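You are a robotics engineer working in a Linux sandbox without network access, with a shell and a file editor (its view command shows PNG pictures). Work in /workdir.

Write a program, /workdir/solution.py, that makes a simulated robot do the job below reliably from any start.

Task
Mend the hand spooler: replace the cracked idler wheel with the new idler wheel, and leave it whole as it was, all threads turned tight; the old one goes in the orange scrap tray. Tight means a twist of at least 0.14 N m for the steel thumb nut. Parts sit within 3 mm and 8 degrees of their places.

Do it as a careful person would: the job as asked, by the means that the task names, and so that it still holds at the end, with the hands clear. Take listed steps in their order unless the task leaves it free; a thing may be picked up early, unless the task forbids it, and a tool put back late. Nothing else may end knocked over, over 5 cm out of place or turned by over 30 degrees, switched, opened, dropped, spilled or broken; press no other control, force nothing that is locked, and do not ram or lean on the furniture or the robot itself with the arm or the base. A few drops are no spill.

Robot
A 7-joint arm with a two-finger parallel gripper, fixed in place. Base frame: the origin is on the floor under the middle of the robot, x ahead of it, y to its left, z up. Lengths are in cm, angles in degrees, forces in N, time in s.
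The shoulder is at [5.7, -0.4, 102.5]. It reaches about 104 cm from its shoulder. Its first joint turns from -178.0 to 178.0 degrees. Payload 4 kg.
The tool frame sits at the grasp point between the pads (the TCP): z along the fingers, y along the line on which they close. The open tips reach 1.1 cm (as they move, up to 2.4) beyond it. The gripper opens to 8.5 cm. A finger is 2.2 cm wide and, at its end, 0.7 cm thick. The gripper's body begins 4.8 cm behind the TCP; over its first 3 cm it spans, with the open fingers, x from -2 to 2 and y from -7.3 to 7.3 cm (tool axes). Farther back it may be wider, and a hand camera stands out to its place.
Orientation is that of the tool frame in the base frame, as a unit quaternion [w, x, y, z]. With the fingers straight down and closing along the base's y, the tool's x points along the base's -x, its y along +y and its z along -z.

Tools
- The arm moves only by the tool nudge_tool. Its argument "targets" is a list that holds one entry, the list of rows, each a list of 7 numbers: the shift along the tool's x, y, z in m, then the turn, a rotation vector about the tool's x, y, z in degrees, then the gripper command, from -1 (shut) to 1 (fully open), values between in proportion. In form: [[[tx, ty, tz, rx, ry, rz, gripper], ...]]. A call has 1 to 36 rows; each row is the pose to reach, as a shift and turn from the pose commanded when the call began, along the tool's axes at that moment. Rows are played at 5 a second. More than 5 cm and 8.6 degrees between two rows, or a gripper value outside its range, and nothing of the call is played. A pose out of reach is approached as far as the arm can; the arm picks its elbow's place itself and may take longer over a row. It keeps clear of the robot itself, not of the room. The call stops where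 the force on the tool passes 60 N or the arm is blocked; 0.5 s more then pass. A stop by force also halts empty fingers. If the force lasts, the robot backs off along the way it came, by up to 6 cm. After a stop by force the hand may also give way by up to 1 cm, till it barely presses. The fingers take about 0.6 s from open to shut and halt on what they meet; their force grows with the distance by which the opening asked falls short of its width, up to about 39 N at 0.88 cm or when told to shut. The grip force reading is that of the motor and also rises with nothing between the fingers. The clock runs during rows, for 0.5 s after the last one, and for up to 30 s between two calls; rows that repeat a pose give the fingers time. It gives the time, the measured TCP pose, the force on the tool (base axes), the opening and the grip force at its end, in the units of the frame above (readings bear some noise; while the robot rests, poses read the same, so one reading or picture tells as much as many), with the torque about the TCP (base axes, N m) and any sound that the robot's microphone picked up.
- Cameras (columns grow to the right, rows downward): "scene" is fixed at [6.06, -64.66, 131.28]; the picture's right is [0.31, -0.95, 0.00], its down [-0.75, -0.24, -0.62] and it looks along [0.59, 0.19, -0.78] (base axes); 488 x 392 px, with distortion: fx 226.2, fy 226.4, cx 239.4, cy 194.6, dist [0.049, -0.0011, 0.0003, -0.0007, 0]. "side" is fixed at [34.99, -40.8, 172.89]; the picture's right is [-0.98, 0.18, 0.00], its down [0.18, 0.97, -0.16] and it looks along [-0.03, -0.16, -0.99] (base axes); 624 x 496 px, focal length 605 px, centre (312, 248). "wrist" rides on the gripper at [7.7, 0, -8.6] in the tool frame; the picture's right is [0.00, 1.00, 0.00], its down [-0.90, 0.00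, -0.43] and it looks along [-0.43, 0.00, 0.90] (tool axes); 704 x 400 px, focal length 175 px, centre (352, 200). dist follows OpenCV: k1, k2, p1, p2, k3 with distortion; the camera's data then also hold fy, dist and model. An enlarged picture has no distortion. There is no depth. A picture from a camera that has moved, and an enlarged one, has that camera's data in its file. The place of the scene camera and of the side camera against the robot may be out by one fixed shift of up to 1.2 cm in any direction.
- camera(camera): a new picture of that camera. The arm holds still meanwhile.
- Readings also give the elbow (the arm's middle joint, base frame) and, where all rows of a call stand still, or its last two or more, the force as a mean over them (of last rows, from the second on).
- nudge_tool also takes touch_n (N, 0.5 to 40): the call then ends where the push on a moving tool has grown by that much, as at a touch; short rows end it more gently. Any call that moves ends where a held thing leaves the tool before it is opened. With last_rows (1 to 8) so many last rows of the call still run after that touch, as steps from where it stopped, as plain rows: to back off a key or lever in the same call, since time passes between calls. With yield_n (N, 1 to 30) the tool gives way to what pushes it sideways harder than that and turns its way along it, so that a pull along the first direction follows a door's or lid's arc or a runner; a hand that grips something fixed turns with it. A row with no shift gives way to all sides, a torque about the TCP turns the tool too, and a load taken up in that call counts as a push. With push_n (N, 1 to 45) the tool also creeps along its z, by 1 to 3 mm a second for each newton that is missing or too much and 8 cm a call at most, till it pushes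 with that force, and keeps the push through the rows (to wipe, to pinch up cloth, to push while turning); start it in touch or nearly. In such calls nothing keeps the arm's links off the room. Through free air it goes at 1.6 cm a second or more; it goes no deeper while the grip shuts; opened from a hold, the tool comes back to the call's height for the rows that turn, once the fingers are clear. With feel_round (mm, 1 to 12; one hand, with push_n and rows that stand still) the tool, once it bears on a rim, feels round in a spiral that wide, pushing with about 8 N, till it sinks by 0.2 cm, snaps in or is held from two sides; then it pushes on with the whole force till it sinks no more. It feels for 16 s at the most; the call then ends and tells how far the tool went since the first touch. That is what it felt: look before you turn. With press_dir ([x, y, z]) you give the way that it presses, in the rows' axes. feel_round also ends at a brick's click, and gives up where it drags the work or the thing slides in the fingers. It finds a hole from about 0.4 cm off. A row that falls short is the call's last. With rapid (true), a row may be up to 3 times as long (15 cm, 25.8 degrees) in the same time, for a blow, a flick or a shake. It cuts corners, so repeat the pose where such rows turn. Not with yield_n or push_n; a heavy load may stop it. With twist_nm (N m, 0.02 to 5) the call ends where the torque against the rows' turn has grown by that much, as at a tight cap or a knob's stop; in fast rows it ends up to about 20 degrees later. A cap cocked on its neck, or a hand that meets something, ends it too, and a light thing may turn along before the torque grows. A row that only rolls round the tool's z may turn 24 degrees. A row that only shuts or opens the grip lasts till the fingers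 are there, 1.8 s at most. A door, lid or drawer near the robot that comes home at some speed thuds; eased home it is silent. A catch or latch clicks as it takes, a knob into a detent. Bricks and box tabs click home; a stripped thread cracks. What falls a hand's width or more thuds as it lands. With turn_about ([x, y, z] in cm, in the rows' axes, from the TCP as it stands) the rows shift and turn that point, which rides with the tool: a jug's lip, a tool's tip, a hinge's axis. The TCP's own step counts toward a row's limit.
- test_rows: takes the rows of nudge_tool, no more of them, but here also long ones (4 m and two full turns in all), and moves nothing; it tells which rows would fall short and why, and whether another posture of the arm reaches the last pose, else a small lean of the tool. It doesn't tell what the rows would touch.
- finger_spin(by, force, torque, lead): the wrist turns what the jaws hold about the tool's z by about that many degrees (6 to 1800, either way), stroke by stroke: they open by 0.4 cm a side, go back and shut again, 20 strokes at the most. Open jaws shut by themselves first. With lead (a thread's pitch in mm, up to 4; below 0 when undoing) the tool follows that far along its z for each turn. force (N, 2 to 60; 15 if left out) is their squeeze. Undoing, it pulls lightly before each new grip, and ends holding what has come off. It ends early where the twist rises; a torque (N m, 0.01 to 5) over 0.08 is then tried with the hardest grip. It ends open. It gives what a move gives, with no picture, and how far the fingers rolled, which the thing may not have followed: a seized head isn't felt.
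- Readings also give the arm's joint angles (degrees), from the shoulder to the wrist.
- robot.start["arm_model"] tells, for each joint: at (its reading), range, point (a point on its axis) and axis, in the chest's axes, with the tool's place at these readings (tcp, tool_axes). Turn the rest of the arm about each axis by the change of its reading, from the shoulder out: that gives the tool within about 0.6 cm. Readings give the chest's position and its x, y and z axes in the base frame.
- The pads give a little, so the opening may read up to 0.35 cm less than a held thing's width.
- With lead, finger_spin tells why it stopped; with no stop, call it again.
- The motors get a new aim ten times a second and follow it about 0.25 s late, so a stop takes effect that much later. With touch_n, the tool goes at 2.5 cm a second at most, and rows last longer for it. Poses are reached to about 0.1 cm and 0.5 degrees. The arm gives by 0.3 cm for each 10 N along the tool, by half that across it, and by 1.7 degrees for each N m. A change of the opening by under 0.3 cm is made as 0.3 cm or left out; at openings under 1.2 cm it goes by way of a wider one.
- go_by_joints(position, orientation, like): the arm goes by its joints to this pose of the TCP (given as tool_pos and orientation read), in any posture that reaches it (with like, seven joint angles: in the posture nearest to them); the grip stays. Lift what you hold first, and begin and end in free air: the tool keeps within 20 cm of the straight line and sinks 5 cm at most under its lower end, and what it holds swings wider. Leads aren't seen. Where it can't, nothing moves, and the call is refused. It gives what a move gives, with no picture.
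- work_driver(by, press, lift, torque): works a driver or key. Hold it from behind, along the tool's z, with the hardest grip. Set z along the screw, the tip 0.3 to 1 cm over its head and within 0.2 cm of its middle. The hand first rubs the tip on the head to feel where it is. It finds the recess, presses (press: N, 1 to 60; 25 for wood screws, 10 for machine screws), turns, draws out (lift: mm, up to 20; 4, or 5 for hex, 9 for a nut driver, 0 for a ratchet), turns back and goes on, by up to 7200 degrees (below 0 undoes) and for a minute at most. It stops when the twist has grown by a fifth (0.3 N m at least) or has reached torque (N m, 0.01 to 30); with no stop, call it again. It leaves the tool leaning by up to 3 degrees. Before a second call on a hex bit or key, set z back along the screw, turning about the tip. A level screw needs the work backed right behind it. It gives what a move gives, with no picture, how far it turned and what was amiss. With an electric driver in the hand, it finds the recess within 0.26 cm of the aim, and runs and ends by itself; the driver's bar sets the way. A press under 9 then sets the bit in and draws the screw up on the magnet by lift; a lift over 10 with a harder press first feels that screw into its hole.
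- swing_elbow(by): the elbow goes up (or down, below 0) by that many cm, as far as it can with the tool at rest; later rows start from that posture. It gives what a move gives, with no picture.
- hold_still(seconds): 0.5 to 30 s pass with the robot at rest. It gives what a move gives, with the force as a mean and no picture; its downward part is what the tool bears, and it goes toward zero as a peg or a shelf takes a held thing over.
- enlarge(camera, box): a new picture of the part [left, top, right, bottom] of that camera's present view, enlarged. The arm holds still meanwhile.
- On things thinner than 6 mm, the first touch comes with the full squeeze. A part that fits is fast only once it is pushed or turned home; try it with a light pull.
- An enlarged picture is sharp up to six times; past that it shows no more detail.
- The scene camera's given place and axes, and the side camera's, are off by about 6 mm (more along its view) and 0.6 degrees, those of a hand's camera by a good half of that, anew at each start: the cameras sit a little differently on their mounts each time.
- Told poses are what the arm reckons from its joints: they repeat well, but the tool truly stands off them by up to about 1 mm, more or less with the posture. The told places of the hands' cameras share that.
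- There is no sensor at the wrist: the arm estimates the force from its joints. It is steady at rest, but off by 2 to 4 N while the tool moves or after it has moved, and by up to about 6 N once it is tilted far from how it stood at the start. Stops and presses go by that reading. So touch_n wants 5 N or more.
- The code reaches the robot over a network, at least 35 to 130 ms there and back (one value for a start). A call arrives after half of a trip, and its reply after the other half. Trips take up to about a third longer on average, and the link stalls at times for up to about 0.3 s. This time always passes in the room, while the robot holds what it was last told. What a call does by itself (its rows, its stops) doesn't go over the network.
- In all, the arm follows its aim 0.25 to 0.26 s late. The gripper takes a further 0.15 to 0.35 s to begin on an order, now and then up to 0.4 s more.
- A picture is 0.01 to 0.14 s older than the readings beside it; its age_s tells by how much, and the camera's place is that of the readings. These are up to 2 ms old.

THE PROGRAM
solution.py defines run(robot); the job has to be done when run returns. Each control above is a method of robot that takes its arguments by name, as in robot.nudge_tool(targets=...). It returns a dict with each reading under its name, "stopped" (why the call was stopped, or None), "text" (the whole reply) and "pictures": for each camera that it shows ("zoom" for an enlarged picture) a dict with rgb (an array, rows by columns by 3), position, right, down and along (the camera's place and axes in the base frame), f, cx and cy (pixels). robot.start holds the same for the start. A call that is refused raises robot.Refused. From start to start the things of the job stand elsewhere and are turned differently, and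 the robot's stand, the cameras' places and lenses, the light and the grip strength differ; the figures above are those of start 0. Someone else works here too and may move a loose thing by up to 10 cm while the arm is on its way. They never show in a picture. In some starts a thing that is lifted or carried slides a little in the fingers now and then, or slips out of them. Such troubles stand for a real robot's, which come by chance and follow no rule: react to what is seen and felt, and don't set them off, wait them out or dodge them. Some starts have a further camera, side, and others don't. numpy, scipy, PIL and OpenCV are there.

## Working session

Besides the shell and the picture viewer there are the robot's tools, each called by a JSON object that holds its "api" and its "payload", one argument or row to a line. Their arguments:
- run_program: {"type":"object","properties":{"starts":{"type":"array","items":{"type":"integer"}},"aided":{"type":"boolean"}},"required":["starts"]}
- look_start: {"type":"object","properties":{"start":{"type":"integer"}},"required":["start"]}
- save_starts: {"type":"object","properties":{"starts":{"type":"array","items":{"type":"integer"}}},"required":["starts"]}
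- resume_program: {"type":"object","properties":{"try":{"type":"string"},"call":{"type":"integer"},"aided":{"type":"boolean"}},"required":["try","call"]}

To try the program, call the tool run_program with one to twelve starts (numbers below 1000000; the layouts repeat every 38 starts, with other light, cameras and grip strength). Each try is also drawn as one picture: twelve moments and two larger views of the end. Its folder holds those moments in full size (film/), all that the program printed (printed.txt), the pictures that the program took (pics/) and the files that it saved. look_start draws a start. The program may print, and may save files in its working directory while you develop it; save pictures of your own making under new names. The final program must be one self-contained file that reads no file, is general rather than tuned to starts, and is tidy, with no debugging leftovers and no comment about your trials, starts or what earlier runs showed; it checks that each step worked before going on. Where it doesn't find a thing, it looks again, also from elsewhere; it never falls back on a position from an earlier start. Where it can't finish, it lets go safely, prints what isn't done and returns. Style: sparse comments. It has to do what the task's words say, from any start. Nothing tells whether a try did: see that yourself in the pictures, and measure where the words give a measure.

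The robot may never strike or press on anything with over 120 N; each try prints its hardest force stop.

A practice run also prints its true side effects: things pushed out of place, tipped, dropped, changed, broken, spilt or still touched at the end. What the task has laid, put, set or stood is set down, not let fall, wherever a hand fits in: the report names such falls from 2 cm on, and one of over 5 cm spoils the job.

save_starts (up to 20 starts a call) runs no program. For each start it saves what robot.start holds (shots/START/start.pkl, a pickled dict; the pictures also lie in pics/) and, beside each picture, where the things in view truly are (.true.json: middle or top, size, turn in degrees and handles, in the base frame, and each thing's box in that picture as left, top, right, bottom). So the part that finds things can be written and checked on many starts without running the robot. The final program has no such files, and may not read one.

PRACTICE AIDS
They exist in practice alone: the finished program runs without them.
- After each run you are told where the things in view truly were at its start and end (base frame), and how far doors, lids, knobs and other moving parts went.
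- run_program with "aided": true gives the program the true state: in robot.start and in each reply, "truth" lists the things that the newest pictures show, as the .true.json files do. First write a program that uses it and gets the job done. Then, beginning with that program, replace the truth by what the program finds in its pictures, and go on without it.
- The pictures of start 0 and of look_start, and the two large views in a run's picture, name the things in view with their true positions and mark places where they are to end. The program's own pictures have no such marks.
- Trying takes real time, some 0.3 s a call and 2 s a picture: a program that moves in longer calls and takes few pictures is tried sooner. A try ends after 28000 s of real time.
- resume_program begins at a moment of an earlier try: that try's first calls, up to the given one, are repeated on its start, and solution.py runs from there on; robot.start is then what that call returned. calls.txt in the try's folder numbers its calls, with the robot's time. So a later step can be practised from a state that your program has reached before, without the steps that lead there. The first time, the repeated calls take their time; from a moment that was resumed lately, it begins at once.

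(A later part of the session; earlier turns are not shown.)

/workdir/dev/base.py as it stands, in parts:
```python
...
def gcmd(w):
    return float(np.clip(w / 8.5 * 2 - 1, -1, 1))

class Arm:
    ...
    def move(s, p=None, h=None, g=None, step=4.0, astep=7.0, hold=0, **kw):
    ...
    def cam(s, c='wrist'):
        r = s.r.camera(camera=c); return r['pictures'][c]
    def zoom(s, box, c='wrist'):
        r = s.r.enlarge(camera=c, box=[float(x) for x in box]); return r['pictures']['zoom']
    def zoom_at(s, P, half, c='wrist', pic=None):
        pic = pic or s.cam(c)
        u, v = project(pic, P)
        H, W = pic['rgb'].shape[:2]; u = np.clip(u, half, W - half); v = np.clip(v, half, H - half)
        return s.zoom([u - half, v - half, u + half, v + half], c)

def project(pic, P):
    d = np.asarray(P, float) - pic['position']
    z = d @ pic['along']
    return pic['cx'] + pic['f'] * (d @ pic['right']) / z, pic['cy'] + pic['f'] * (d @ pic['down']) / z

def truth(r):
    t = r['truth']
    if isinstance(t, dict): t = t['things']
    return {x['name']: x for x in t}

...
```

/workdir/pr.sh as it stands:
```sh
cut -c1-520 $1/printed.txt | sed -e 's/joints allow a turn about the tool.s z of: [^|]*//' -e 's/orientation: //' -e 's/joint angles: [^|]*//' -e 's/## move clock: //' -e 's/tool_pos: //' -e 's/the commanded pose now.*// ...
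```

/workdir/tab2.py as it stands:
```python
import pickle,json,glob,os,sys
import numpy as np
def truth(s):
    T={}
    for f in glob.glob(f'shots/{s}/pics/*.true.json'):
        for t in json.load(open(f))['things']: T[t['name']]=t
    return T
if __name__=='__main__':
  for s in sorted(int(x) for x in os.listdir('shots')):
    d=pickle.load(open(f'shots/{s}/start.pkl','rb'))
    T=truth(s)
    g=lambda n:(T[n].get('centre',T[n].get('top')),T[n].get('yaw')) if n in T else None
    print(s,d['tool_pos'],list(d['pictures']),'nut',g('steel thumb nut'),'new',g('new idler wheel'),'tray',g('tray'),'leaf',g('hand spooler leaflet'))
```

```bash
cd /workdir; sed -n 104,118p runs/010_start0/calls.txt; cat dev/base.py > solution.py; cat >> solution.py <<'E'

def run(robot):
    a = Arm(robot); a.g = gcmd(3.7)
    nut = np.array([27.48, -63.44, 78.9])
    def step(d, g):
        r = robot.nudge_tool(targets=[[[0, 0, 0, 0, 0, d, g]] * 4]); a.last = r
        T = truth(robot.camera(camera='scene')); T.update(truth(r))
        print('step', d, 'head %.2f' % a.heading, 'j7', r['joint angles'][6], 'M', r['moment'], 'nut', T.get('steel thumb nut', {}).get('yaw'), T.get('steel thumb nut', {}).get('centre'), 'sp', T['hand spooler']['yaw'], r['stopped'], r.get('sound'))
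    a.move([*nut[:2], 80.85], a.heading)
    for k in range(5): step(-2, a.g)
    for k in range(5): step(2, a.g)
    a.move(g=-1, hold=3)
    for k in range(16): step(2, -1)
    for k in range(16): step(-2, -1)
E
```

```text
104 283.6 s camera
105 283.6 s enlarge
106 342.8 s finger_spin
107 342.8 s camera
108 342.9 s enlarge
109 403.4 s finger_spin
110 403.5 s camera
111 403.5 s enlarge
112 470.5 s finger_spin
113 470.5 s camera
114 470.6 s enlarge
115 471.4 s nudge_tool
116 472.7 s nudge_tool
117 474.9 s nudge_tool
118 476.5 s hold_still
```

{"api": "resume_program", "payload": {
  "try": "010_start0",
  "call": 114,
  "aided": true
}}

```text
start 0: the program ran to its end; ended at 533 s after 86 calls; force stops 0; side effects: hw nut is still touched; picture: runs/011_start0/film.png
truly, at the start (base frame, cm): hand spooler middle [28.4, -61.9, 76.4], turned -120.0 degrees; new idler wheel middle [11.8, -49.4, 74.6], turned -13.0 degrees; steel thumb nut middle [27.5, -63.4, 78.9], turned -120.0 degrees; cracked idler wheel middle [27.5, -63.4, 77.4], turned -120.0 degrees; tray top [50.0, -58.7, 74.4], turned 180.0 degrees; crank wheel middle [30.7, -57.9, 77.4], turned to 0.0 degrees (shut 0.0, open 360.0); orange scrap tray middle [50.0, -58.7, 75.0], turned 180.0 degrees; bobbin pulley middle [25.8, -66.5, 77.5], turned to 0.0 degrees (shut 0.0, open 360.0)
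truly, at the end (base frame, cm): hand spooler middle [28.4, -61.9, 76.4], turned -120.0 degrees; new idler wheel middle [27.5, -63.4, 77.4], turned -13.0 degrees; steel thumb nut middle [27.5, -63.5, 78.9], turned 91.0 degrees; cracked idler wheel middle [50.2, -58.8, 75.0], turned -119.0 degrees; tray top [50.0, -58.7, 74.4], turned 180.0 degrees; bobbin pulley middle [25.8, -66.5, 77.5], turned to 0.0 degrees (shut 0.0, open 360.0); crank wheel middle [30.7, -57.9, 77.4], turned to 0.0 degrees (shut 0.0, open 360.0); orange scrap tray middle [50.0, -58.7, 75.0], turned 180.0 degrees; hand spooler leaflet middle [36.1, -91.1, 87.3], turned 166.0 degrees; lace roof middle [-8.5, -63.7, 77.3], turned -90.0 degrees; lace spire middle [-9.0, -49.7, 78.9], turned 180.0 degrees
truly, parts that move: crank wheel turns from 0 (shut) to 360 (open) degrees: 0 at the start, 0 to 0 on the way, 0 at the end; bobbin pulley turns from 0 (shut) to 360 (open) degrees: 0 at the start, 0 to 0 on the way, 0 at the end
59 j7 -49.7 M [-0.28, -0.08, 0.37] nut 60.0 [27.5, -63.5, 78.9] sp -120.0 None None
step 2 head -131.33 j7 -51.3 M [-0.17, -0.06, 0.46] nut 60.0 [27.5, -63.5, 78.9] sp -120.0 None None
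step 2 head -133.33 j7 -53.3 M [-0.16, 0.2, 0.21] nut 60.0 [27.5, -63.5, 78.9] sp -120.0 None None
step 2 head -135.44 j7 -55.0 M [-0.16, 0.03, 0.34] nut 60.0 [27.5, -63.5, 78.9] sp -120.0 None None
step 2 head -137.44 j7 -56.9 M [-0.03, 0.11, 0.16] nut 60.0 [27.5, -63.5, 78.9] sp -120.0 None None
step 2 head -139.40 j7 -58.8 M [-0.28, 0.29, 0.31] nut 60.0 [27.5, -63.5, 78.9] sp -120.0 None None
step 2 head -141.57 j7 -60.7 M [-0.07, 0.31, 0.21] nut 60.0 [27.5, -63.5, 78.9] sp -120.0 None None
step 2 head -143.28 j7 -62.4 M [-0.21, -0.02, 0.5] nut 60.0 [27.5, -63.5, 78.9] sp -120.0 None None
step 2 head -145.09 j7 -64.1 M [0.05, -0.21, 0.43] nut 60.0 [27.5, -63.5, 78.9] sp -120.0 None None
step -2 head -144.62 j7 -63.6 M [0.06, -0.14, -0.14] nut 60.0 [27.5, -63.5, 78.9] sp -120.0 None None
step -2 head -142.55 j7 -61.7 M [0.14, 0.28, -0.05] nut 62.0 [27.5, -63.5, 78.9] sp -120.0 None None
step -2 head -140.38 j7 -59.7 M [-0.06, 0.2, -0.1] nut 64.0 [27.5, -63.5, 78.9] sp -120.0 None None
step -2 head -138.31 j7 -57.7 M [-0.09, 0.16, -0.12] nut 66.0 [27.5, -63.5, 78.9] sp -120.0 None None
step -2 head -136.21 j7 -55.7 M [0.05, 0.13, -0.16] nut 68.0 [27.5, -63.5, 78.9] sp -120.0 None None
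step -2 head -134.46 j7 -54.2 M [0.05, -0.01, -0.04] nut 70.0 [27.5, -63.5, 78.9] sp -120.0 None None
step -2 head -132.35 j7 -52.2 M [-0.15, 0.06, -0.14] nut 72.0 [27.5, -63.5, 78.9] sp -120.0 None None
step -2 head -130.20 j7 -50.2 M [0.03, 0.33, -0.01] nut 74.0 [27.5, -63.5, 78.9] sp -120.0 None None
step -2 head -128.20 j7 -48.4 M [-0.15, 0.35, 0.05] nut 76.0 [27.5, -63.5, 78.9] sp -120.0 None None
step -2 head -126.25 j7 -46.6 M [0.0, 0.01, 0.02] nut 78.0 [27.5, -63.5, 78.9] sp -120.0 None None
step -2 head -124.05 j7 -44.6 M [0.19, 0.12, 0.12] nut 80.0 [27.5, -63.5, 78.9] sp -120.0 None None
step -2 head -122.20 j7 -42.9 M [-0.01, 0.12, -0.02] nut 82.0 [27.5, -63.5, 78.9] sp -120.0 None None
step -2 head -120.25 j7 -41.1 M [-0.2, -0.04, 0.01] nut 84.0 [27.5, -63.5, 78.9] sp -120.0 None None
step -2 head -117.90 j7 -38.9 M [-0.3, 0.15, 0.06] nut 87.0 [27.5, -63.5, 78.9] sp -120.0 None None
step -2 head -115.89 j7 -37.1 M [-0.04, -0.1, 0.17] nut 89.0 [27.5, -63.5, 78.9] sp -120.0 None None
step -2 head -113.92 j7 -35.2 M [-0.16, 0.03, 0.08] nut 91.0 [27.5, -63.5, 78.9] sp -120.0 None None
```

```bash
cd /workdir; sh pr.sh runs/011_start0 | head -60
```

```text
471.4 | [27.44, -63.48, 80.82] | [0.0, -0.545, 0.838, 0.0] | force: [0.0, -0.4, 0.0] | moment: [-0.16, 0.21, 0.23] | grip_width: 3.75 | finger_force: 0.0 | | 
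step -2 head -112.02 j7 -33.6 M [-0.16, -0.06, 0.26] nut 66.0 [27.5, -63.5, 78.9] sp -120.0 None None
step -2 head -109.95 j7 -31.6 M [-0.04, -0.11, 0.15] nut 66.0 [27.5, -63.5, 78.9] sp -120.0 None None
step -2 head -107.98 j7 -29.9 M [-0.09, 0.13, 0.12] nut 66.0 [27.5, -63.5, 78.9] sp -120.0 None None
step -2 head -106.01 j7 -28.0 M [0.05, -0.11, 0.32] nut 66.0 [27.5, -63.5, 78.9] sp -120.0 None None
step -2 head -104.13 j7 -26.4 M [-0.29, -0.02, 0.13] nut 66.0 [27.5, -63.5, 78.9] sp -120.0 None None
step 2 head -105.85 j7 -27.9 M [-0.03, 0.27, 0.15] nut 66.0 [27.5, -63.5, 78.9] sp -120.0 None None
step 2 head -107.73 j7 -29.6 M [-0.16, 0.1, 0.16] nut 66.0 [27.5, -63.5, 78.9] sp -120.0 None None
step 2 head -109.95 j7 -31.7 M [-0.04, 0.13, 0.09] nut 66.0 [27.5, -63.5, 78.9] sp -120.0 None None
step 2 head -111.76 j7 -33.4 M [-0.37, 0.19, 0.29] nut 66.0 [27.5, -63.5, 78.9] sp -120.0 None None
step 2 head -114.08 j7 -35.4 M [0.01, -0.22, 0.09] nut 66.0 [27.5, -63.5, 78.9] sp -120.0 None None
487.3 | [27.48, -63.5, 80.82] | [0.0, -0.544, 0.839, 0.0] | force: [0.2, -1.1, 0.0] | mean force: [-0.35, -0.99, -0.02] | moment: [-0.3, -0.01, 0.03] | grip_width: 2.52 | finger_force: 39.2 | | 
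step 2 head -115.32 j7 -36.6 M [-0.22, -0.04, 0.23] nut 65.0 [27.5, -63.5, 78.9] sp -120.0 None None
step 2 head -117.42 j7 -38.5 M [-0.1, 0.22, 0.31] nut 63.0 [27.5, -63.5, 78.9] sp -120.0 None None
step 2 head -119.43 j7 -40.4 M [-0.1, 0.23, 0.45] nut 61.0 [27.5, -63.5, 78.9] sp -120.0 None None
step 2 head -121.43 j7 -42.2 M [0.01, 0.34, 0.22] nut 60.0 [27.5, -63.5, 78.9] sp -120.0 None None
step 2 head -123.38 j7 -43.9 M [-0.12, 0.2, 0.21] nut 60.0 [27.5, -63.5, 78.9] sp -120.0 None None
step 2 head -125.59 j7 -46.0 M [-0.11, 0.07, 0.27] nut 60.0 [27.5, -63.5, 78.9] sp -120.0 None None
step 2 head -127.54 j7 -47.8 M [-0.13, -0.03, 0.16] nut 60.0 [27.5, -63.5, 78.9] sp -120.0 None None
step 2 head -129.59 j7 -49.7 M [-0.28, -0.08, 0.37] nut 60.0 [27.5, -63.5, 78.9] sp -120.0 None None
step 2 head -131.33 j7 -51.3 M [-0.17, -0.06, 0.46] nut 60.0 [27.5, -63.5, 78.9] sp -120.0 None None
step 2 head -133.33 j7 -53.3 M [-0.16, 0.2, 0.21] nut 60.0 [27.5, -63.5, 78.9] sp -120.0 None None
step 2 head -135.44 j7 -55.0 M [-0.16, 0.03, 0.34] nut 60.0 [27.5, -63.5, 78.9] sp -120.0 None None
step 2 head -137.44 j7 -56.9 M [-0.03, 0.11, 0.16] nut 60.0 [27.5, -63.5, 78.9] sp -120.0 None None
step 2 head -139.40 j7 -58.8 M [-0.28, 0.29, 0.31] nut 60.0 [27.5, -63.5, 78.9] sp -120.0 None None
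step 2 head -141.57 j7 -60.7 M [-0.07, 0.31, 0.21] nut 60.0 [27.5, -63.5, 78.9] sp -120.0 None None
step 2 head -143.28 j7 -62.4 M [-0.21, -0.02, 0.5] nut 60.0 [27.5, -63.5, 78.9] sp -120.0 None None
step 2 head -145.09 j7 -64.1 M [0.05, -0.21, 0.43] nut 60.0 [27.5, -63.5, 78.9] sp -120.0 None None
step -2 head -144.62 j7 -63.6 M [0.06, -0.14, -0.14] nut 60.0 [27.5, -63.5, 78.9] sp -120.0 None None
step -2 head -142.55 j7 -61.7 M [0.14, 0.28, -0.05] nut 62.0 [27.5, -63.5, 78.9] sp -120.0 None None
step -2 head -140.38 j7 -59.7 M [-0.06, 0.2, -0.1] nut 64.0 [27.5, -63.5, 78.9] sp -120.0 None None
step -2 head -138.31 j7 -57.7 M [-0.09, 0.16, -0.12] nut 66.0 [27.5, -63.5, 78.9] sp -120.0 None None
step -2 head -136.21 j7 -55.7 M [0.05, 0.13, -0.16] nut 68.0 [27.5, -63.5, 78.9] sp -120.0 None None
step -2 head -134.46 j7 -54.2 M [0.05, -0.01, -0.04] nut 70.0 [27.5, -63.5, 78.9] sp -120.0 None None
step -2 head -132.35 j7 -52.2 M [-0.15, 0.06, -0.14] nut 72.0 [27.5, -63.5, 78.9] sp -120.0 None None
step -2 head -130.20 j7 -50.2 M [0.03, 0.33, -0.01] nut 74.0 [27.5, -63.5, 78.9] sp -120.0 None None
step -2 head -128.20 j7 -48.4 M [-0.15, 0.35, 0.05] nut 76.0 [27.5, -63.5, 78.9] sp -120.0 None None
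step -2 head -126.25 j7 -46.6 M [0.0, 0.01, 0.02] nut 78.0 [27.5, -63.5, 78.9] sp -120.0 None None
step -2 head -124.05 j7 -44.6 M [0.19, 0.12, 0.12] nut 80.0 [27.5, -63.5, 78.9] sp -120.0 None None
step -2 head -122.20 j7 -42.9 M [-0.01, 0.12, -0.02] nut 82.0 [27.5, -63.5, 78.9] sp -120.0 None None
step -2 head -120.25 j7 -41.1 M [-0.2, -0.04, 0.01] nut 84.0 [27.5, -63.5, 78.9] sp -120.0 None None
step -2 head -117.90 j7 -38.9 M [-0.3, 0.15, 0.06] nut 87.0 [27.5, -63.5, 78.9] sp -120.0 None None
step -2 head -115.89 j7 -37.1 M [-0.04, -0.1, 0.17] nut 89.0 [27.5, -63.5, 78.9] sp -120.0 None None
step -2 head -113.92 j7 -35.2 M [-0.16, 0.03, 0.08] nut 91.0 [27.5, -63.5, 78.9] sp -120.0 None None
```

```bash
cd /workdir; cat dev/base.py > solution.py; cat >> solution.py <<'E'

def run(robot):
    global lean
    a = Arm(robot); a.note = lambda tag, r: (setattr(a, 'last', r), r)[1]
    T = truth(robot.start)
    nut = np.array(T['steel thumb nut']['centre']); new = np.array(T['new idler wheel']['centre']); tray = np.array(T['tray']['top'])
    yaw = T['hand spooler']['yaw']
    az = lambda q: math.degrees(math.atan2(q[1], q[0] - 6))
    lean0 = lean
    def lean1(p):
        d = np.array(p) - [6, 0, 0]; r = math.hypot(d[0], d[1])
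        return Rot.from_rotvec(np.array([d[1], -d[0], 0]) / r * math.radians(4 * k)).as_matrix()
    lean = lean1
    for da in (-10, -35):
        t = az(tray) + da
        for k in ((0, 1, 2, 3) if da == -10 else (3,)):
            a.move([6 + 48 * math.cos(math.radians(t)), 48 * math.sin(math.radians(t)), 100], t, astep=5)
        a.cam(); a.zoom([0, 0, 414, 235]); a.zoom([290, 0, 704, 235])
    for k in (2, 1, 0): a.move()
    lean = lean0
    h0 = az(nut)
    top = nut + [0, 0, 0.85]
    a.move([*nut[:2], 90], h0, g=gcmd(5)); p = a.cam(); a.zoom_at(top, 60, pic=p)
    for dh, z in ((0, 83.5), (-80, 83.5), (-80, 88), (80, 88), (80, 83.5)):
        a.move([*nut[:2], z], h0 + dh); a.zoom_at(top, 34)
    a.move([*nut[:2], 88], h0 + 80)
    a.move([*new[:2], 88], az(new) + 100); a.zoom_at(new, 60)
    a.move([*new[:2], 80], az(new) + 100); a.zoom_at(new, 34)
    a.move([*new[:2], 88], az(new) + 100)
    a.move([*tray[:2], 88], az(tray) + 100); a.zoom_at(tray, 80)
E
```

```text
(no output)
```

{"api": "run_program", "payload": {
  "starts": [1,2,3,5,7,8,9,10,11,20],
  "aided": true
}}

```text
start 1: the program ran to its end; ended at 32 s after 43 calls; force stops 0; side effects: none; picture: runs/012_start1/film.png
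truly, at the start (base frame, cm): hand spooler middle [11.2, -57.1, 76.4], turned -152.0 degrees; new idler wheel middle [12.3, -72.2, 74.6], turned 48.0 degrees; steel thumb nut middle [9.6, -58.0, 78.9], turned -152.0 degrees; cracked idler wheel middle [9.6, -58.0, 77.4], turned -152.0 degrees; tray top [30.0, -63.7, 74.4], turned 180.0 degrees; crank wheel middle [15.3, -55.0, 77.4], turned to 0.0 degrees (shut 0.0, open 360.0); bobbin pulley middle [6.5, -59.6, 77.5], turned to 0.0 degrees (shut 0.0, open 360.0); orange scrap tray middle [30.0, -63.7, 75.0], turned 180.0 degrees
truly, at the end (base frame, cm): hand spooler middle [11.2, -57.1, 76.4], turned -152.0 degrees; new idler wheel middle [17.8, -68.1, 74.6], turned 46.0 degrees; steel thumb nut middle [9.6, -58.0, 78.9], turned -152.0 degrees; cracked idler wheel middle [9.6, -58.0, 77.4], turned -152.0 degrees; tray top [30.0, -63.7, 74.4], turned 180.0 degrees; orange scrap tray middle [30.0, -63.7, 75.0], turned 180.0 degrees; crank wheel middle [15.3, -55.0, 77.4], turned to 0.0 degrees (shut 0.0, open 360.0); bobbin pulley middle [6.5, -59.6, 77.5], turned to 0.0 degrees (shut 0.0, open 360.0); hand spooler leaflet middle [7.2, -89.3, 87.3], turned -175.0 degrees
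truly, parts that move: crank wheel turns from 0 (shut) to 360 (open) degrees: 0 at the start, 0 to 0 on the way, 0 at the end; bobbin pulley turns from 0 (shut) to 360 (open) degrees: 0 at the start, 0 to 0 on the way, 0 at the end

start 2: the program ran to its end; ended at 37 s after 43 calls; force stops 0; side effects: none; picture: runs/012_start2/film.png
truly, at the start (base frame, cm): hand spooler middle [50.4, -29.4, 76.4], turned -152.0 degrees; new idler wheel middle [41.6, -46.9, 74.6], turned -128.0 degrees; steel thumb nut middle [48.8, -30.2, 78.9], turned -152.0 degrees; cracked idler wheel middle [48.8, -30.2, 77.4], turned -152.0 degrees; tray top [62.7, -13.2, 74.4], turned -135.0 degrees; bobbin pulley middle [45.8, -31.8, 77.5], turned to 0.0 degrees (shut 0.0, open 360.0); crank wheel middle [54.5, -27.2, 77.4], turned to 0.0 degrees (shut 0.0, open 360.0); lace spire middle [14.6, -48.6, 78.9], turned -135.0 degrees; orange scrap tray middle [62.7, -13.2, 75.0], turned -135.0 degrees; lace roof middle [24.9, -58.1, 77.3], turned -45.0 degrees
truly, at the end (base frame, cm): hand spooler middle [50.4, -29.4, 76.4], turned -152.0 degrees; new idler wheel middle [41.6, -46.9, 74.6], turned -128.0 degrees; steel thumb nut middle [48.8, -30.2, 78.9], turned -152.0 degrees; cracked idler wheel middle [48.8, -30.2, 77.4], turned -152.0 degrees; tray top [62.7, -13.2, 74.4], turned -135.0 degrees; orange scrap tray middle [62.7, -13.2, 75.0], turned -135.0 degrees; crank wheel middle [54.5, -27.2, 77.4], turned to 0.0 degrees (shut 0.0, open 360.0); bobbin pulley middle [45.8, -31.8, 77.5], turned to 0.0 degrees (shut 0.0, open 360.0); hand spooler leaflet middle [77.2, -46.1, 87.3], turned -150.0 degrees
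truly, parts that move: bobbin pulley turns from 0 (shut) to 360 (open) degrees: 0 at the start, 0 to 0 on the way, 0 at the end; crank wheel turns from 0 (shut) to 360 (open) degrees: 0 at the start, 0 to 0 on the way, 0 at the end

start 3: the program ran to its end; ended at 38 s after 43 calls; force stops 0; side effects: none; picture: runs/012_start3/film.png
truly, at the start (base frame, cm): hand spooler middle [22.2, -49.9, 76.4], turned 127.0 degrees; new idler wheel middle [2.2, -43.1, 74.6], turned 10.0 degrees; steel thumb nut middle [21.1, -48.4, 78.9], turned 127.0 degrees; cracked idler wheel middle [21.1, -48.4, 77.4], turned 127.0 degrees; tray top [50.0, -53.7, 74.4], turned -180.0 degrees; lace spire middle [-9.0, -44.7, 78.9], turned -180.0 degrees; lace fence middle [-21.0, -41.9, 76.8], turned -180.0 degrees; lace fence middle [-21.0, -45.7, 76.8], turned -180.0 degrees; lace fence middle [-21.0, -49.5, 76.8], turned -180.0 degrees; tall lace wall middle [-21.0, -57.2, 81.1], turned -180.0 degrees; lace roof middle [-8.5, -58.7, 77.3], turned -90.0 degrees; lace fence middle [-21.0, -53.3, 76.8], turned -180.0 degrees; bobbin pulley middle [19.0, -45.6, 77.5], turned to 0.0 degrees (shut 0.0, open 360.0); tall lace wall middle [-21.0, -61.0, 81.1], turned -180.0 degrees; narrow panel holder middle [-21.0, -55.2, 74.9], turned 180.0 degrees; tall lace wall middle [-21.0, -64.8, 81.1], turned -180.0 degrees
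truly, at the end (base frame, cm): hand spooler middle [22.2, -49.9, 76.4], turned 127.0 degrees; new idler wheel middle [2.2, -43.1, 74.6], turned 10.0 degrees; steel thumb nut middle [21.1, -48.4, 78.9], turned 127.0 degrees; cracked idler wheel middle [21.1, -48.4, 77.4], turned 127.0 degrees; tray top [50.0, -53.7, 74.4], turned -180.0 degrees; orange scrap tray middle [50.0, -53.7, 75.0], turned -180.0 degrees; crank wheel middle [24.9, -53.6, 77.4], turned to 0.0 degrees (shut 0.0, open 360.0); bobbin pulley middle [19.0, -45.6, 77.5], turned to 0.0 degrees (shut 0.0, open 360.0); hand spooler leaflet middle [22.9, -80.4, 87.3], turned 169.0 degrees
truly, parts that move: bobbin pulley turns from 0 (shut) to 360 (open) degrees: 0 at the start, 0 to 0 on the way, 0 at the end; crank wheel turns from 0 (shut) to 360 (open) degrees: 0 at the start, 0 to 0 on the way, 0 at the end

start 5: the program ran to its end; ended at 40 s after 43 calls; force stops 0; side effects: none; picture: runs/012_start5/film.png
truly, at the start (base frame, cm): hand spooler middle [59.6, -39.8, 76.4], turned -115.0 degrees; new idler wheel middle [30.1, -43.0, 74.6], turned -21.0 degrees; steel thumb nut middle [58.8, -41.5, 78.9], turned -115.0 degrees; cracked idler wheel middle [58.8, -41.5, 77.4], turned -115.0 degrees; tray top [69.8, -20.3, 74.4], turned -135.0 degrees; lace spire middle [21.7, -55.6, 78.9], turned -135.0 degrees; lace fence middle [11.2, -62.2, 76.8], turned -135.0 degrees; lace fence middle [13.9, -64.8, 76.8], turned -135.0 degrees; lace fence middle [16.6, -67.5, 76.8], turned -135.0 degrees; tall lace wall middle [22.1, -73.0, 81.1], turned -135.0 degrees; lace roof middle [32.0, -65.2, 77.3], turned -45.0 degrees; lace fence middle [19.3, -70.2, 76.8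], turned -135.0 degrees; tall lace wall middle [24.8, -75.7, 81.1], turned -135.0 degrees; narrow panel holder middle [20.6, -71.6, 74.9], turned -135.0 degrees
truly, at the end (base frame, cm): hand spooler middle [59.6, -39.8, 76.4], turned -115.0 degrees; new idler wheel middle [30.1, -43.0, 74.6], turned -21.0 degrees; steel thumb nut middle [58.8, -41.5, 78.9], turned -115.0 degrees; cracked idler wheel middle [58.8, -41.5, 77.4], turned -115.0 degrees; tray top [69.8, -20.3, 74.4], turned -135.0 degrees; orange scrap tray middle [69.8, -20.3, 75.0], turned -135.0 degrees; crank wheel middle [61.5, -35.6, 77.4], turned to 0.0 degrees (shut 0.0, open 360.0); bobbin pulley middle [57.4, -44.6, 77.5], turned to 0.0 degrees (shut 0.0, open 360.0); hand spooler leaflet middle [80.3, -56.8, 87.3], turned -121.0 degrees
truly, parts that move: crank wheel turns from 0 (shut) to 360 (open) degrees: 0 at the start, 0 to 0 on the way, 0 at the end; bobbin pulley turns from 0 (shut) to 360 (open) degrees: 0 at the start, 0 to 0 on the way, 0 at the end

start 7: the program ran to its end; ended at 36 s after 43 calls; force stops 0; side effects: none; picture: runs/012_start7/film.png
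truly, at the start (base frame, cm): hand spooler middle [17.8, -57.6, 76.4], turned 168.0 degrees; new idler wheel middle [26.5, -75.5, 74.6], turned -91.0 degrees; steel thumb nut middle [16.0, -57.2, 78.9], turned 168.0 degrees; cracked idler wheel middle [16.0, -57.2, 77.4], turned 168.0 degrees; tray top [35.0, -63.7, 74.4], turned 180.0 degrees; crank wheel middle [22.3, -58.5, 77.4], turned to 0.0 degrees (shut 0.0, open 360.0); bobbin pulley middle [12.6, -56.5, 77.5], turned to 0.0 degrees (shut 0.0, open 360.0); orange scrap tray middle [35.0, -63.7, 75.0], turned 180.0 degrees
truly, at the end (base frame, cm): hand spooler middle [17.8, -57.6, 76.4], turned 168.0 degrees; new idler wheel middle [20.1, -68.4, 74.6], turned -91.0 degrees; steel thumb nut middle [16.0, -57.2, 78.9], turned 168.0 degrees; cracked idler wheel middle [16.0, -57.2, 77.4], turned 168.0 degrees; tray top [35.0, -63.7, 74.4], turned 180.0 degrees; orange scrap tray middle [35.0, -63.7, 75.0], turned 180.0 degrees; crank wheel middle [22.3, -58.5, 77.4], turned to 0.0 degrees (shut 0.0, open 360.0); bobbin pulley middle [12.6, -56.5, 77.5], turned to 0.0 degrees (shut 0.0, open 360.0); hand spooler leaflet middle [12.2, -92.0, 87.3], turned 180.0 degrees
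truly, parts that move: crank wheel turns from 0 (shut) to 360 (open) degrees: 0 at the start, 0 to 0 on the way, 0 at the end; bobbin pulley turns from 0 (shut) to 360 (open) degrees: 0 at the start, 0 to 0 on the way, 0 at the end

start 8: the program ran to its end; ended at 39 s after 44 calls; force stops 0; side effects: none; picture: runs/012_start8/film.png
truly, at the start (base frame, cm): hand spooler middle [63.7, -33.1, 76.4], turned -106.0 degrees; new idler wheel middle [44.8, -51.9, 74.6], turned -5.0 degrees; steel thumb nut middle [63.2, -34.8, 78.9], turned -106.0 degrees; cracked idler wheel middle [63.2, -34.8, 77.4], turned -106.0 degrees; tray top [76.9, -20.3, 74.4], turned -135.0 degrees; crank wheel middle [65.0, -28.7, 77.4], turned to 0.0 degrees (shut 0.0, open 360.0); orange scrap tray middle [76.9, -20.3, 75.0], turned -135.0 degrees
truly, at the end (base frame, cm): hand spooler middle [63.7, -33.1, 76.4], turned -106.0 degrees; new idler wheel middle [44.8, -51.9, 74.6], turned -5.0 degrees; steel thumb nut middle [63.2, -34.8, 78.9], turned -106.0 degrees; cracked idler wheel middle [63.2, -34.8, 77.4], turned -106.0 degrees; tray top [76.9, -20.3, 74.4], turned -135.0 degrees; orange scrap tray middle [76.9, -20.3, 75.0], turned -135.0 degrees; crank wheel middle [65.0, -28.7, 77.4], turned to 0.0 degrees (shut 0.0, open 360.0); bobbin pulley middle [62.3, -38.2, 77.5], turned to 0.0 degrees (shut 0.0, open 360.0); hand spooler leaflet middle [90.0, -48.6, 87.3], turned -125.0 degrees
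truly, parts that move: crank wheel turns from 0 (shut) to 360 (open) degrees: 0 at the start, 0 to 0 on the way, 0 at the end; bobbin pulley turns from 0 (shut) to 360 (open) degrees: 0 at the start, 0 to 0 on the way, 0 at the end

start 9: the program ran to its end; ended at 38 s after 43 calls; force stops 0; side effects: none; picture: runs/012_start9/film.png
truly, at the start (base frame, cm): hand spooler middle [22.9, -50.1, 76.4], turned -156.0 degrees; new idler wheel middle [1.7, -50.8, 74.6], turned 86.0 degrees; steel thumb nut middle [21.3, -50.8, 78.9], turned -156.0 degrees; cracked idler wheel middle [21.3, -50.8, 77.4], turned -156.0 degrees; tray top [25.6, -65.5, 74.4], turned -100.0 degrees; bobbin pulley middle [18.1, -52.2, 77.5], turned to 0.0 degrees (shut 0.0, open 360.0); crank wheel middle [27.1, -48.3, 77.4], turned to 0.0 degrees (shut 0.0, open 360.0); orange scrap tray middle [25.6, -65.5, 75.0], turned -100.0 degrees
truly, at the end (base frame, cm): hand spooler middle [22.9, -50.1, 76.4], turned -156.0 degrees; new idler wheel middle [1.7, -50.8, 74.6], turned 86.0 degrees; steel thumb nut middle [21.3, -50.8, 78.9], turned -156.0 degrees; cracked idler wheel middle [21.3, -50.8, 77.4], turned -156.0 degrees; tray top [25.6, -65.5, 74.4], turned -100.0 degrees; orange scrap tray middle [25.6, -65.5, 75.0], turned -100.0 degrees; bobbin pulley middle [18.1, -52.2, 77.5], turned to 0.0 degrees (shut 0.0, open 360.0); crank wheel middle [27.1, -48.3, 77.4], turned to 0.0 degrees (shut 0.0, open 360.0); hand spooler leaflet middle [19.4, -85.6, 87.3], turned 180.0 degrees
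truly, parts that move: bobbin pulley turns from 0 (shut) to 360 (open) degrees: 0 at the start, 0 to 0 on the way, 0 at the end; crank wheel turns from 0 (shut) to 360 (open) degrees: 0 at the start, 0 to 0 on the way, 0 at the end

start 10: the program ran to its end; ended at 38 s after 43 calls; force stops 0; side effects: none; picture: runs/012_start10/film.png
truly, at the start (base frame, cm): hand spooler middle [38.1, -27.6, 76.4], turned -129.0 degrees; new idler wheel middle [28.5, -42.5, 74.6], turned -168.0 degrees; steel thumb nut middle [37.0, -29.0, 78.9], turned -129.0 degrees; cracked idler wheel middle [37.0, -29.0, 77.4], turned -129.0 degrees; tray top [55.6, -13.2, 74.4], turned -135.0 degrees; crank wheel middle [41.0, -24.0, 77.4], turned to 0.0 degrees (shut 0.0, open 360.0); orange scrap tray middle [55.6, -13.2, 75.0], turned -135.0 degrees; bobbin pulley middle [34.8, -31.7, 77.5], turned to 0.0 degrees (shut 0.0, open 360.0); hand spooler leaflet middle [56.6, -47.1, 87.3], turned -131.0 degrees
truly, at the end (base frame, cm): hand spooler middle [38.1, -27.6, 76.4], turned -129.0 degrees; new idler wheel middle [28.5, -42.5, 74.6], turned -168.0 degrees; steel thumb nut middle [37.0, -29.0, 78.9], turned -129.0 degrees; cracked idler wheel middle [37.0, -29.0, 77.4], turned -129.0 degrees; tray top [55.6, -13.2, 74.4], turned -135.0 degrees; orange scrap tray middle [55.6, -13.2, 75.0], turned -135.0 degrees; crank wheel middle [41.0, -24.0, 77.4], turned to 0.0 degrees (shut 0.0, open 360.0); bobbin pulley middle [34.8, -31.7, 77.5], turned to 0.0 degrees (shut 0.0, open 360.0); hand spooler leaflet middle [56.6, -47.1, 87.3], turned -131.0 degrees
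truly, parts that move: crank wheel turns from 0 (shut) to 360 (open) degrees: 0 at the start, 0 to 0 on the way, 0 at the end; bobbin pulley turns from 0 (shut) to 360 (open) degrees: 0 at the start, 0 to 0 on the way, 0 at the end

start 11: the program ran to its end; ended at 37 s after 43 calls; force stops 0; side effects: none; picture: runs/012_start11/film.png
truly, at the start (base frame, cm): hand spooler middle [36.9, -48.3, 76.4], turned -162.0 degrees; new idler wheel middle [18.5, -50.0, 74.6], turned 18.0 degrees; steel thumb nut middle [35.2, -48.9, 78.9], turned -162.0 degrees; cracked idler wheel middle [35.2, -48.9, 77.4], turned -162.0 degrees; tray top [31.0, -63.6, 74.4], turned -158.0 degrees; lace spire middle [-9.0, -44.7, 78.9], turned 180.0 degrees; lace roof middle [-8.5, -58.7, 77.3], turned -90.0 degrees; tall lace wall middle [-21.0, -57.2, 81.1], turned -180.0 degrees; tall lace wall middle [-21.0, -61.0, 81.1], turned -180.0 degrees; lace fence middle [-21.0, -45.7, 76.8], turned -180.0 degrees; lace fence middle [-21.0, -49.5, 76.8], turned -180.0 degrees; lace fence middle [-21.0, -41.9, 76.8], turned -180.0 degrees; lace fence middle [-21.0, -53.3, 76.8], turned -180.0 degrees; tall lace wall middle [-21.0, -64.8, 81.1], turned -180.0 degrees; narrow panel holder middle [-21.0, -55.2, 74.9], turned 180.0 degrees; tall lace wall middle [-21.0, -68.6, 81.1], turned -180.0 degrees
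truly, at the end (base frame, cm): hand spooler middle [36.9, -48.3, 76.4], turned -162.0 degrees; new idler wheel middle [18.5, -50.0, 74.6], turned 18.0 degrees; steel thumb nut middle [35.2, -48.9, 78.9], turned -162.0 degrees; cracked idler wheel middle [35.2, -48.9, 77.4], turned -162.0 degrees; tray top [31.0, -63.6, 74.4], turned -158.0 degrees; orange scrap tray middle [31.0, -63.6, 75.0], turned -158.0 degrees; bobbin pulley middle [31.9, -50.0, 77.5], turned to 0.0 degrees (shut 0.0, open 360.0); crank wheel middle [41.3, -46.9, 77.4], turned to 0.0 degrees (shut 0.0, open 360.0); hand spooler leaflet middle [29.5, -86.0, 87.3], turned -169.0 degrees; lace roof middle [-8.5, -58.7, 77.3], turned -90.0 degrees
truly, parts that move: bobbin pulley turns from 0 (shut) to 360 (open) degrees: 0 at the start, 0 to 0 on the way, 0 at the end; crank wheel turns from 0 (shut) to 360 (open) degrees: 0 at the start, 0 to 0 on the way, 0 at the end

start 20: the program ran to its end; ended at 36 s after 43 calls; force stops 0; side effects: none; picture: runs/012_start20/film.png
truly, at the start (base frame, cm): hand spooler middle [54.8, -39.9, 76.4], turned -122.0 degrees; new idler wheel middle [31.2, -38.7, 74.6], turned -6.0 degrees; steel thumb nut middle [53.9, -41.4, 78.9], turned -122.0 degrees; cracked idler wheel middle [53.9, -41.4, 77.4], turned -122.0 degrees; tray top [43.0, -31.3, 74.4], turned 79.0 degrees; orange scrap tray middle [43.0, -31.3, 75.0], turned 79.0 degrees; crank wheel middle [57.2, -36.0, 77.4], turned to 0.0 degrees (shut 0.0, open 360.0); bobbin pulley middle [52.1, -44.4, 77.5], turned to 0.0 degrees (shut 0.0, open 360.0)
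truly, at the end (base frame, cm): hand spooler middle [54.8, -39.9, 76.4], turned -122.0 degrees; new idler wheel middle [31.2, -38.7, 74.6], turned -6.0 degrees; steel thumb nut middle [53.9, -41.4, 78.9], turned -122.0 degrees; cracked idler wheel middle [53.9, -41.4, 77.4], turned -122.0 degrees; tray top [43.0, -31.3, 74.4], turned 79.0 degrees; orange scrap tray middle [43.0, -31.3, 75.0], turned 79.0 degrees; crank wheel middle [57.2, -36.0, 77.4], turned to 0.0 degrees (shut 0.0, open 360.0); bobbin pulley middle [52.1, -44.4, 77.5], turned to 0.0 degrees (shut 0.0, open 360.0); hand spooler leaflet middle [65.4, -55.3, 87.3], turned -137.0 degrees; lace spire middle [18.2, -52.1, 78.9], turned -135.0 degrees; lace roof middle [28.4, -61.7, 77.3], turned -45.0 degrees
truly, parts that move: crank wheel turns from 0 (shut) to 360 (open) degrees: 0 at the start, 0 to 0 on the way, 0 at the end; bobbin pulley turns from 0 (shut) to 360 (open) degrees: 0 at the start, 0 to 0 on the way, 0 at the end
```

```bash
cd /workdir; ls runs/012_start1/pics/*.png | xargs -n1 basename | tr '\n' ' '; cat > lib.py <<'E'
import json,glob,cv2,numpy as np,os
def load(f):
    d=json.load(open(f[:-4]+'.json')); 
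    for k in ('position','right','down','along'): d[k]=np.array(d[k],float)
    d['rgb']=cv2.imread(f)[:,:,::-1].copy(); d['file']=f
    return d
def pics(run,kind=''):
    return sorted(glob.glob(f'{run}/pics/*{kind}.png'))
def sheet(ims,n,out,labels=None,size=None):
    if size: ims=[cv2.resize(i,size,interpolation=cv2.INTER_AREA) for i in ims]
    H=max(i.shape[0] for i in ims); W=max(i.shape[1] for i in ims); cs=[]
    for k,i in enumerate(ims):
        c=np.zeros((H,W,3),np.uint8); c[:i.shape[0],:i.shape[1]]=i[:,:,::-1] if i.ndim==3 else i[:,:,None]
        if labels: cv2.putText(c,str(labels[k]),(3,14),0,0.5,(0,255,255),1)
        cs.append(c)
    while len(cs)%n: cs.append(np.zeros_like(cs[0]))
    cv2.imwrite(out,np.vstack([np.hstack(cs[i:i+n]) for i in range(0,len(cs),n)]))
E
python3 - <<'E'
from lib import *
ims=[];L=[]
for s in (1,7,3,8):
    r=f'runs/012_start{s}'; w=pics(r,'wrist')
    for f in (w[1],w[2],w[-2]): ims.append(load(f)['rgb']); L.append(f'{s} '+f[-13:])
sheet(ims,3,'v/a.png',L,(560,318))
E
```

```text
000_scene.png 000_side.png 000_wrist.png 006_wrist.png 007_zoom.png 008_zoom.png 010_wrist.png 011_zoom.png 012_zoom.png 018_wrist.png 019_zoom.png 021_wrist.png 022_zoom.png 025_wrist.png 026_zoom.png 028_wrist.png 029_zoom.png 032_wrist.png 033_zoom.png 035_wrist.png 036_zoom.png 039_wrist.png 040_zoom.png 042_wrist.png 044_zoom.png 047_wrist.png 048_zoom.png 
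```

View /workdir/v/a.png

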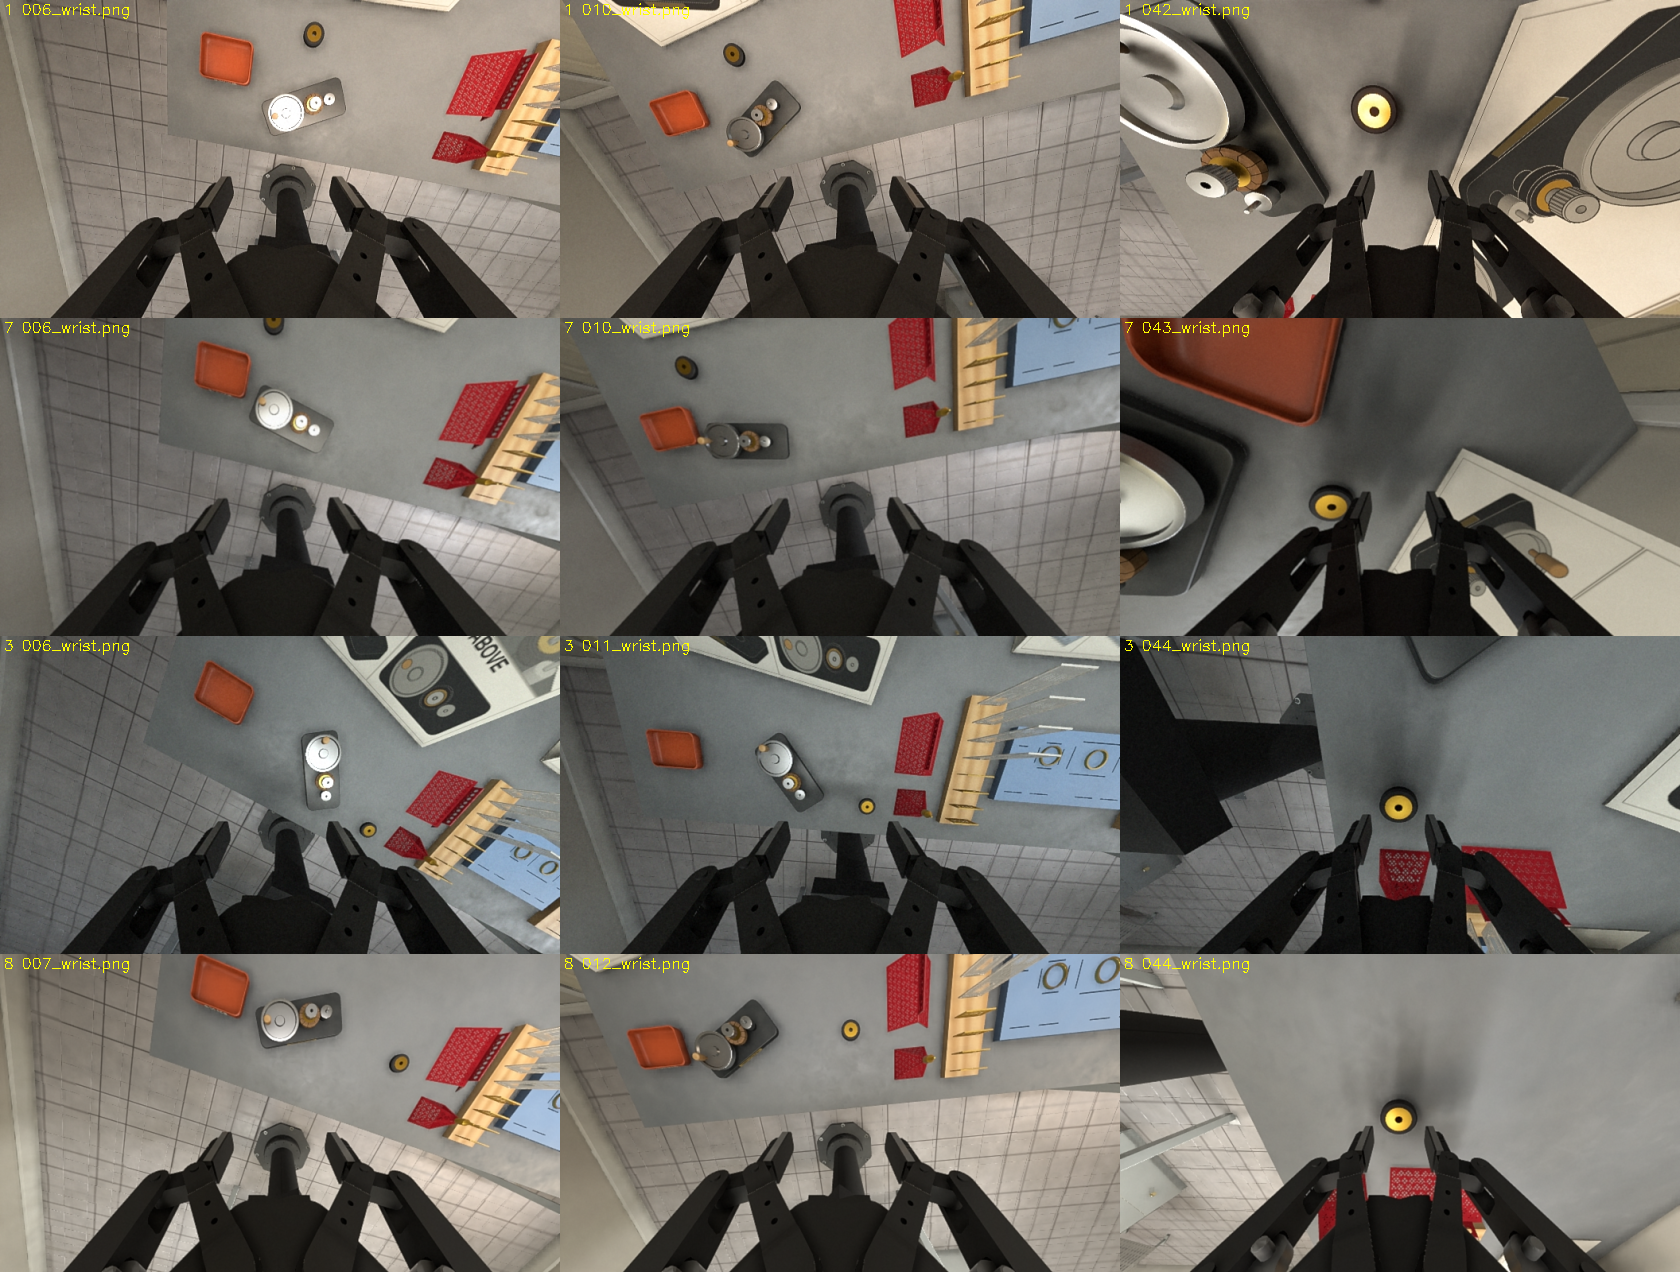

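```bash
cd /workdir; cat > dev/vis0.py <<'E'
import math, cv2, numpy as np
from scipy.optimize import least_squares
from scipy.spatial.transform import Rotation as Rot
UP = np.array([0, 0, 1.0])

class View:
    def __init__(self, pic, mount=np.zeros(6)):
        self.img = np.asarray(pic['rgb'], np.float32)
        self.told = np.array(pic['position'], float), np.array([pic['right'], pic['down'], pic['along']], float).T
        self.f, self.c = pic['f'], np.array([pic['cx'], pic['cy']]) - 0.5
        self.correct(mount)
    def correct(self, mount):
        eye, axes = self.told
        self.eye = eye + axes @ mount[:3]
        self.axes = axes @ Rot.from_rotvec(mount[3:]).as_matrix()
    def pixel(self, points):
        d = (np.asarray(points, float) - self.eye) @ self.axes
        return self.c + self.f * d[..., :2] / np.maximum(d[..., 2:], 1e-3)
    def hit(self, pixels, point, normal=UP):
        xy = (np.asarray(pixels, float) - self.c) / self.f
        rays = np.concatenate([xy, np.ones_like(xy[..., :1])], -1) @ self.axes.T
        return self.eye + rays * (((point - self.eye) @ normal) / (rays @ normal))[..., None]
    def sample(self, points):
        uv = self.pixel(points).astype(np.float32)
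        return cv2.remap(self.img, uv[..., 0], uv[..., 1], cv2.INTER_LINEAR, borderMode=cv2.BORDER_REPLICATE)
    def plan(self, centre, half, step):
        s = np.arange(-round(half / step), round(half / step) + 1) * step
        x, y = np.meshgrid(s, s)
        grid = np.asarray(centre, float) + np.stack([x, y, 0 * x], -1)
        return self.sample(grid), grid
E
python3 - <<'E'
from lib import *
import sys; sys.path.insert(0,'dev')
from vis0 import *
from tab2 import truth
ims=[];L=[]
for s in (1,2,3,5,7,8,9,10,11,20):
    T=truth(s); top=np.array(T['steel thumb nut']['centre']); top[2]=79.77
    z=pics(f'runs/012_start{s}','zoom')
    for f in z[4:10]:
        v=View(load(f)); im,_=v.plan(top,1.8,0.02); ims.append(im.astype(np.uint8)); L.append(f'{s}')
    new=np.array(T['new idler wheel']['centre']); new[2]=75.2
    for f in z[10:12]:
        v=View(load(f)); im,_=v.plan(new,2.7,0.03); ims.append(im.astype(np.uint8)); L.append(f'{s}')
sheet(ims,8,'v/a.png',L,(160,160))
E
```

```text
(no output)
```

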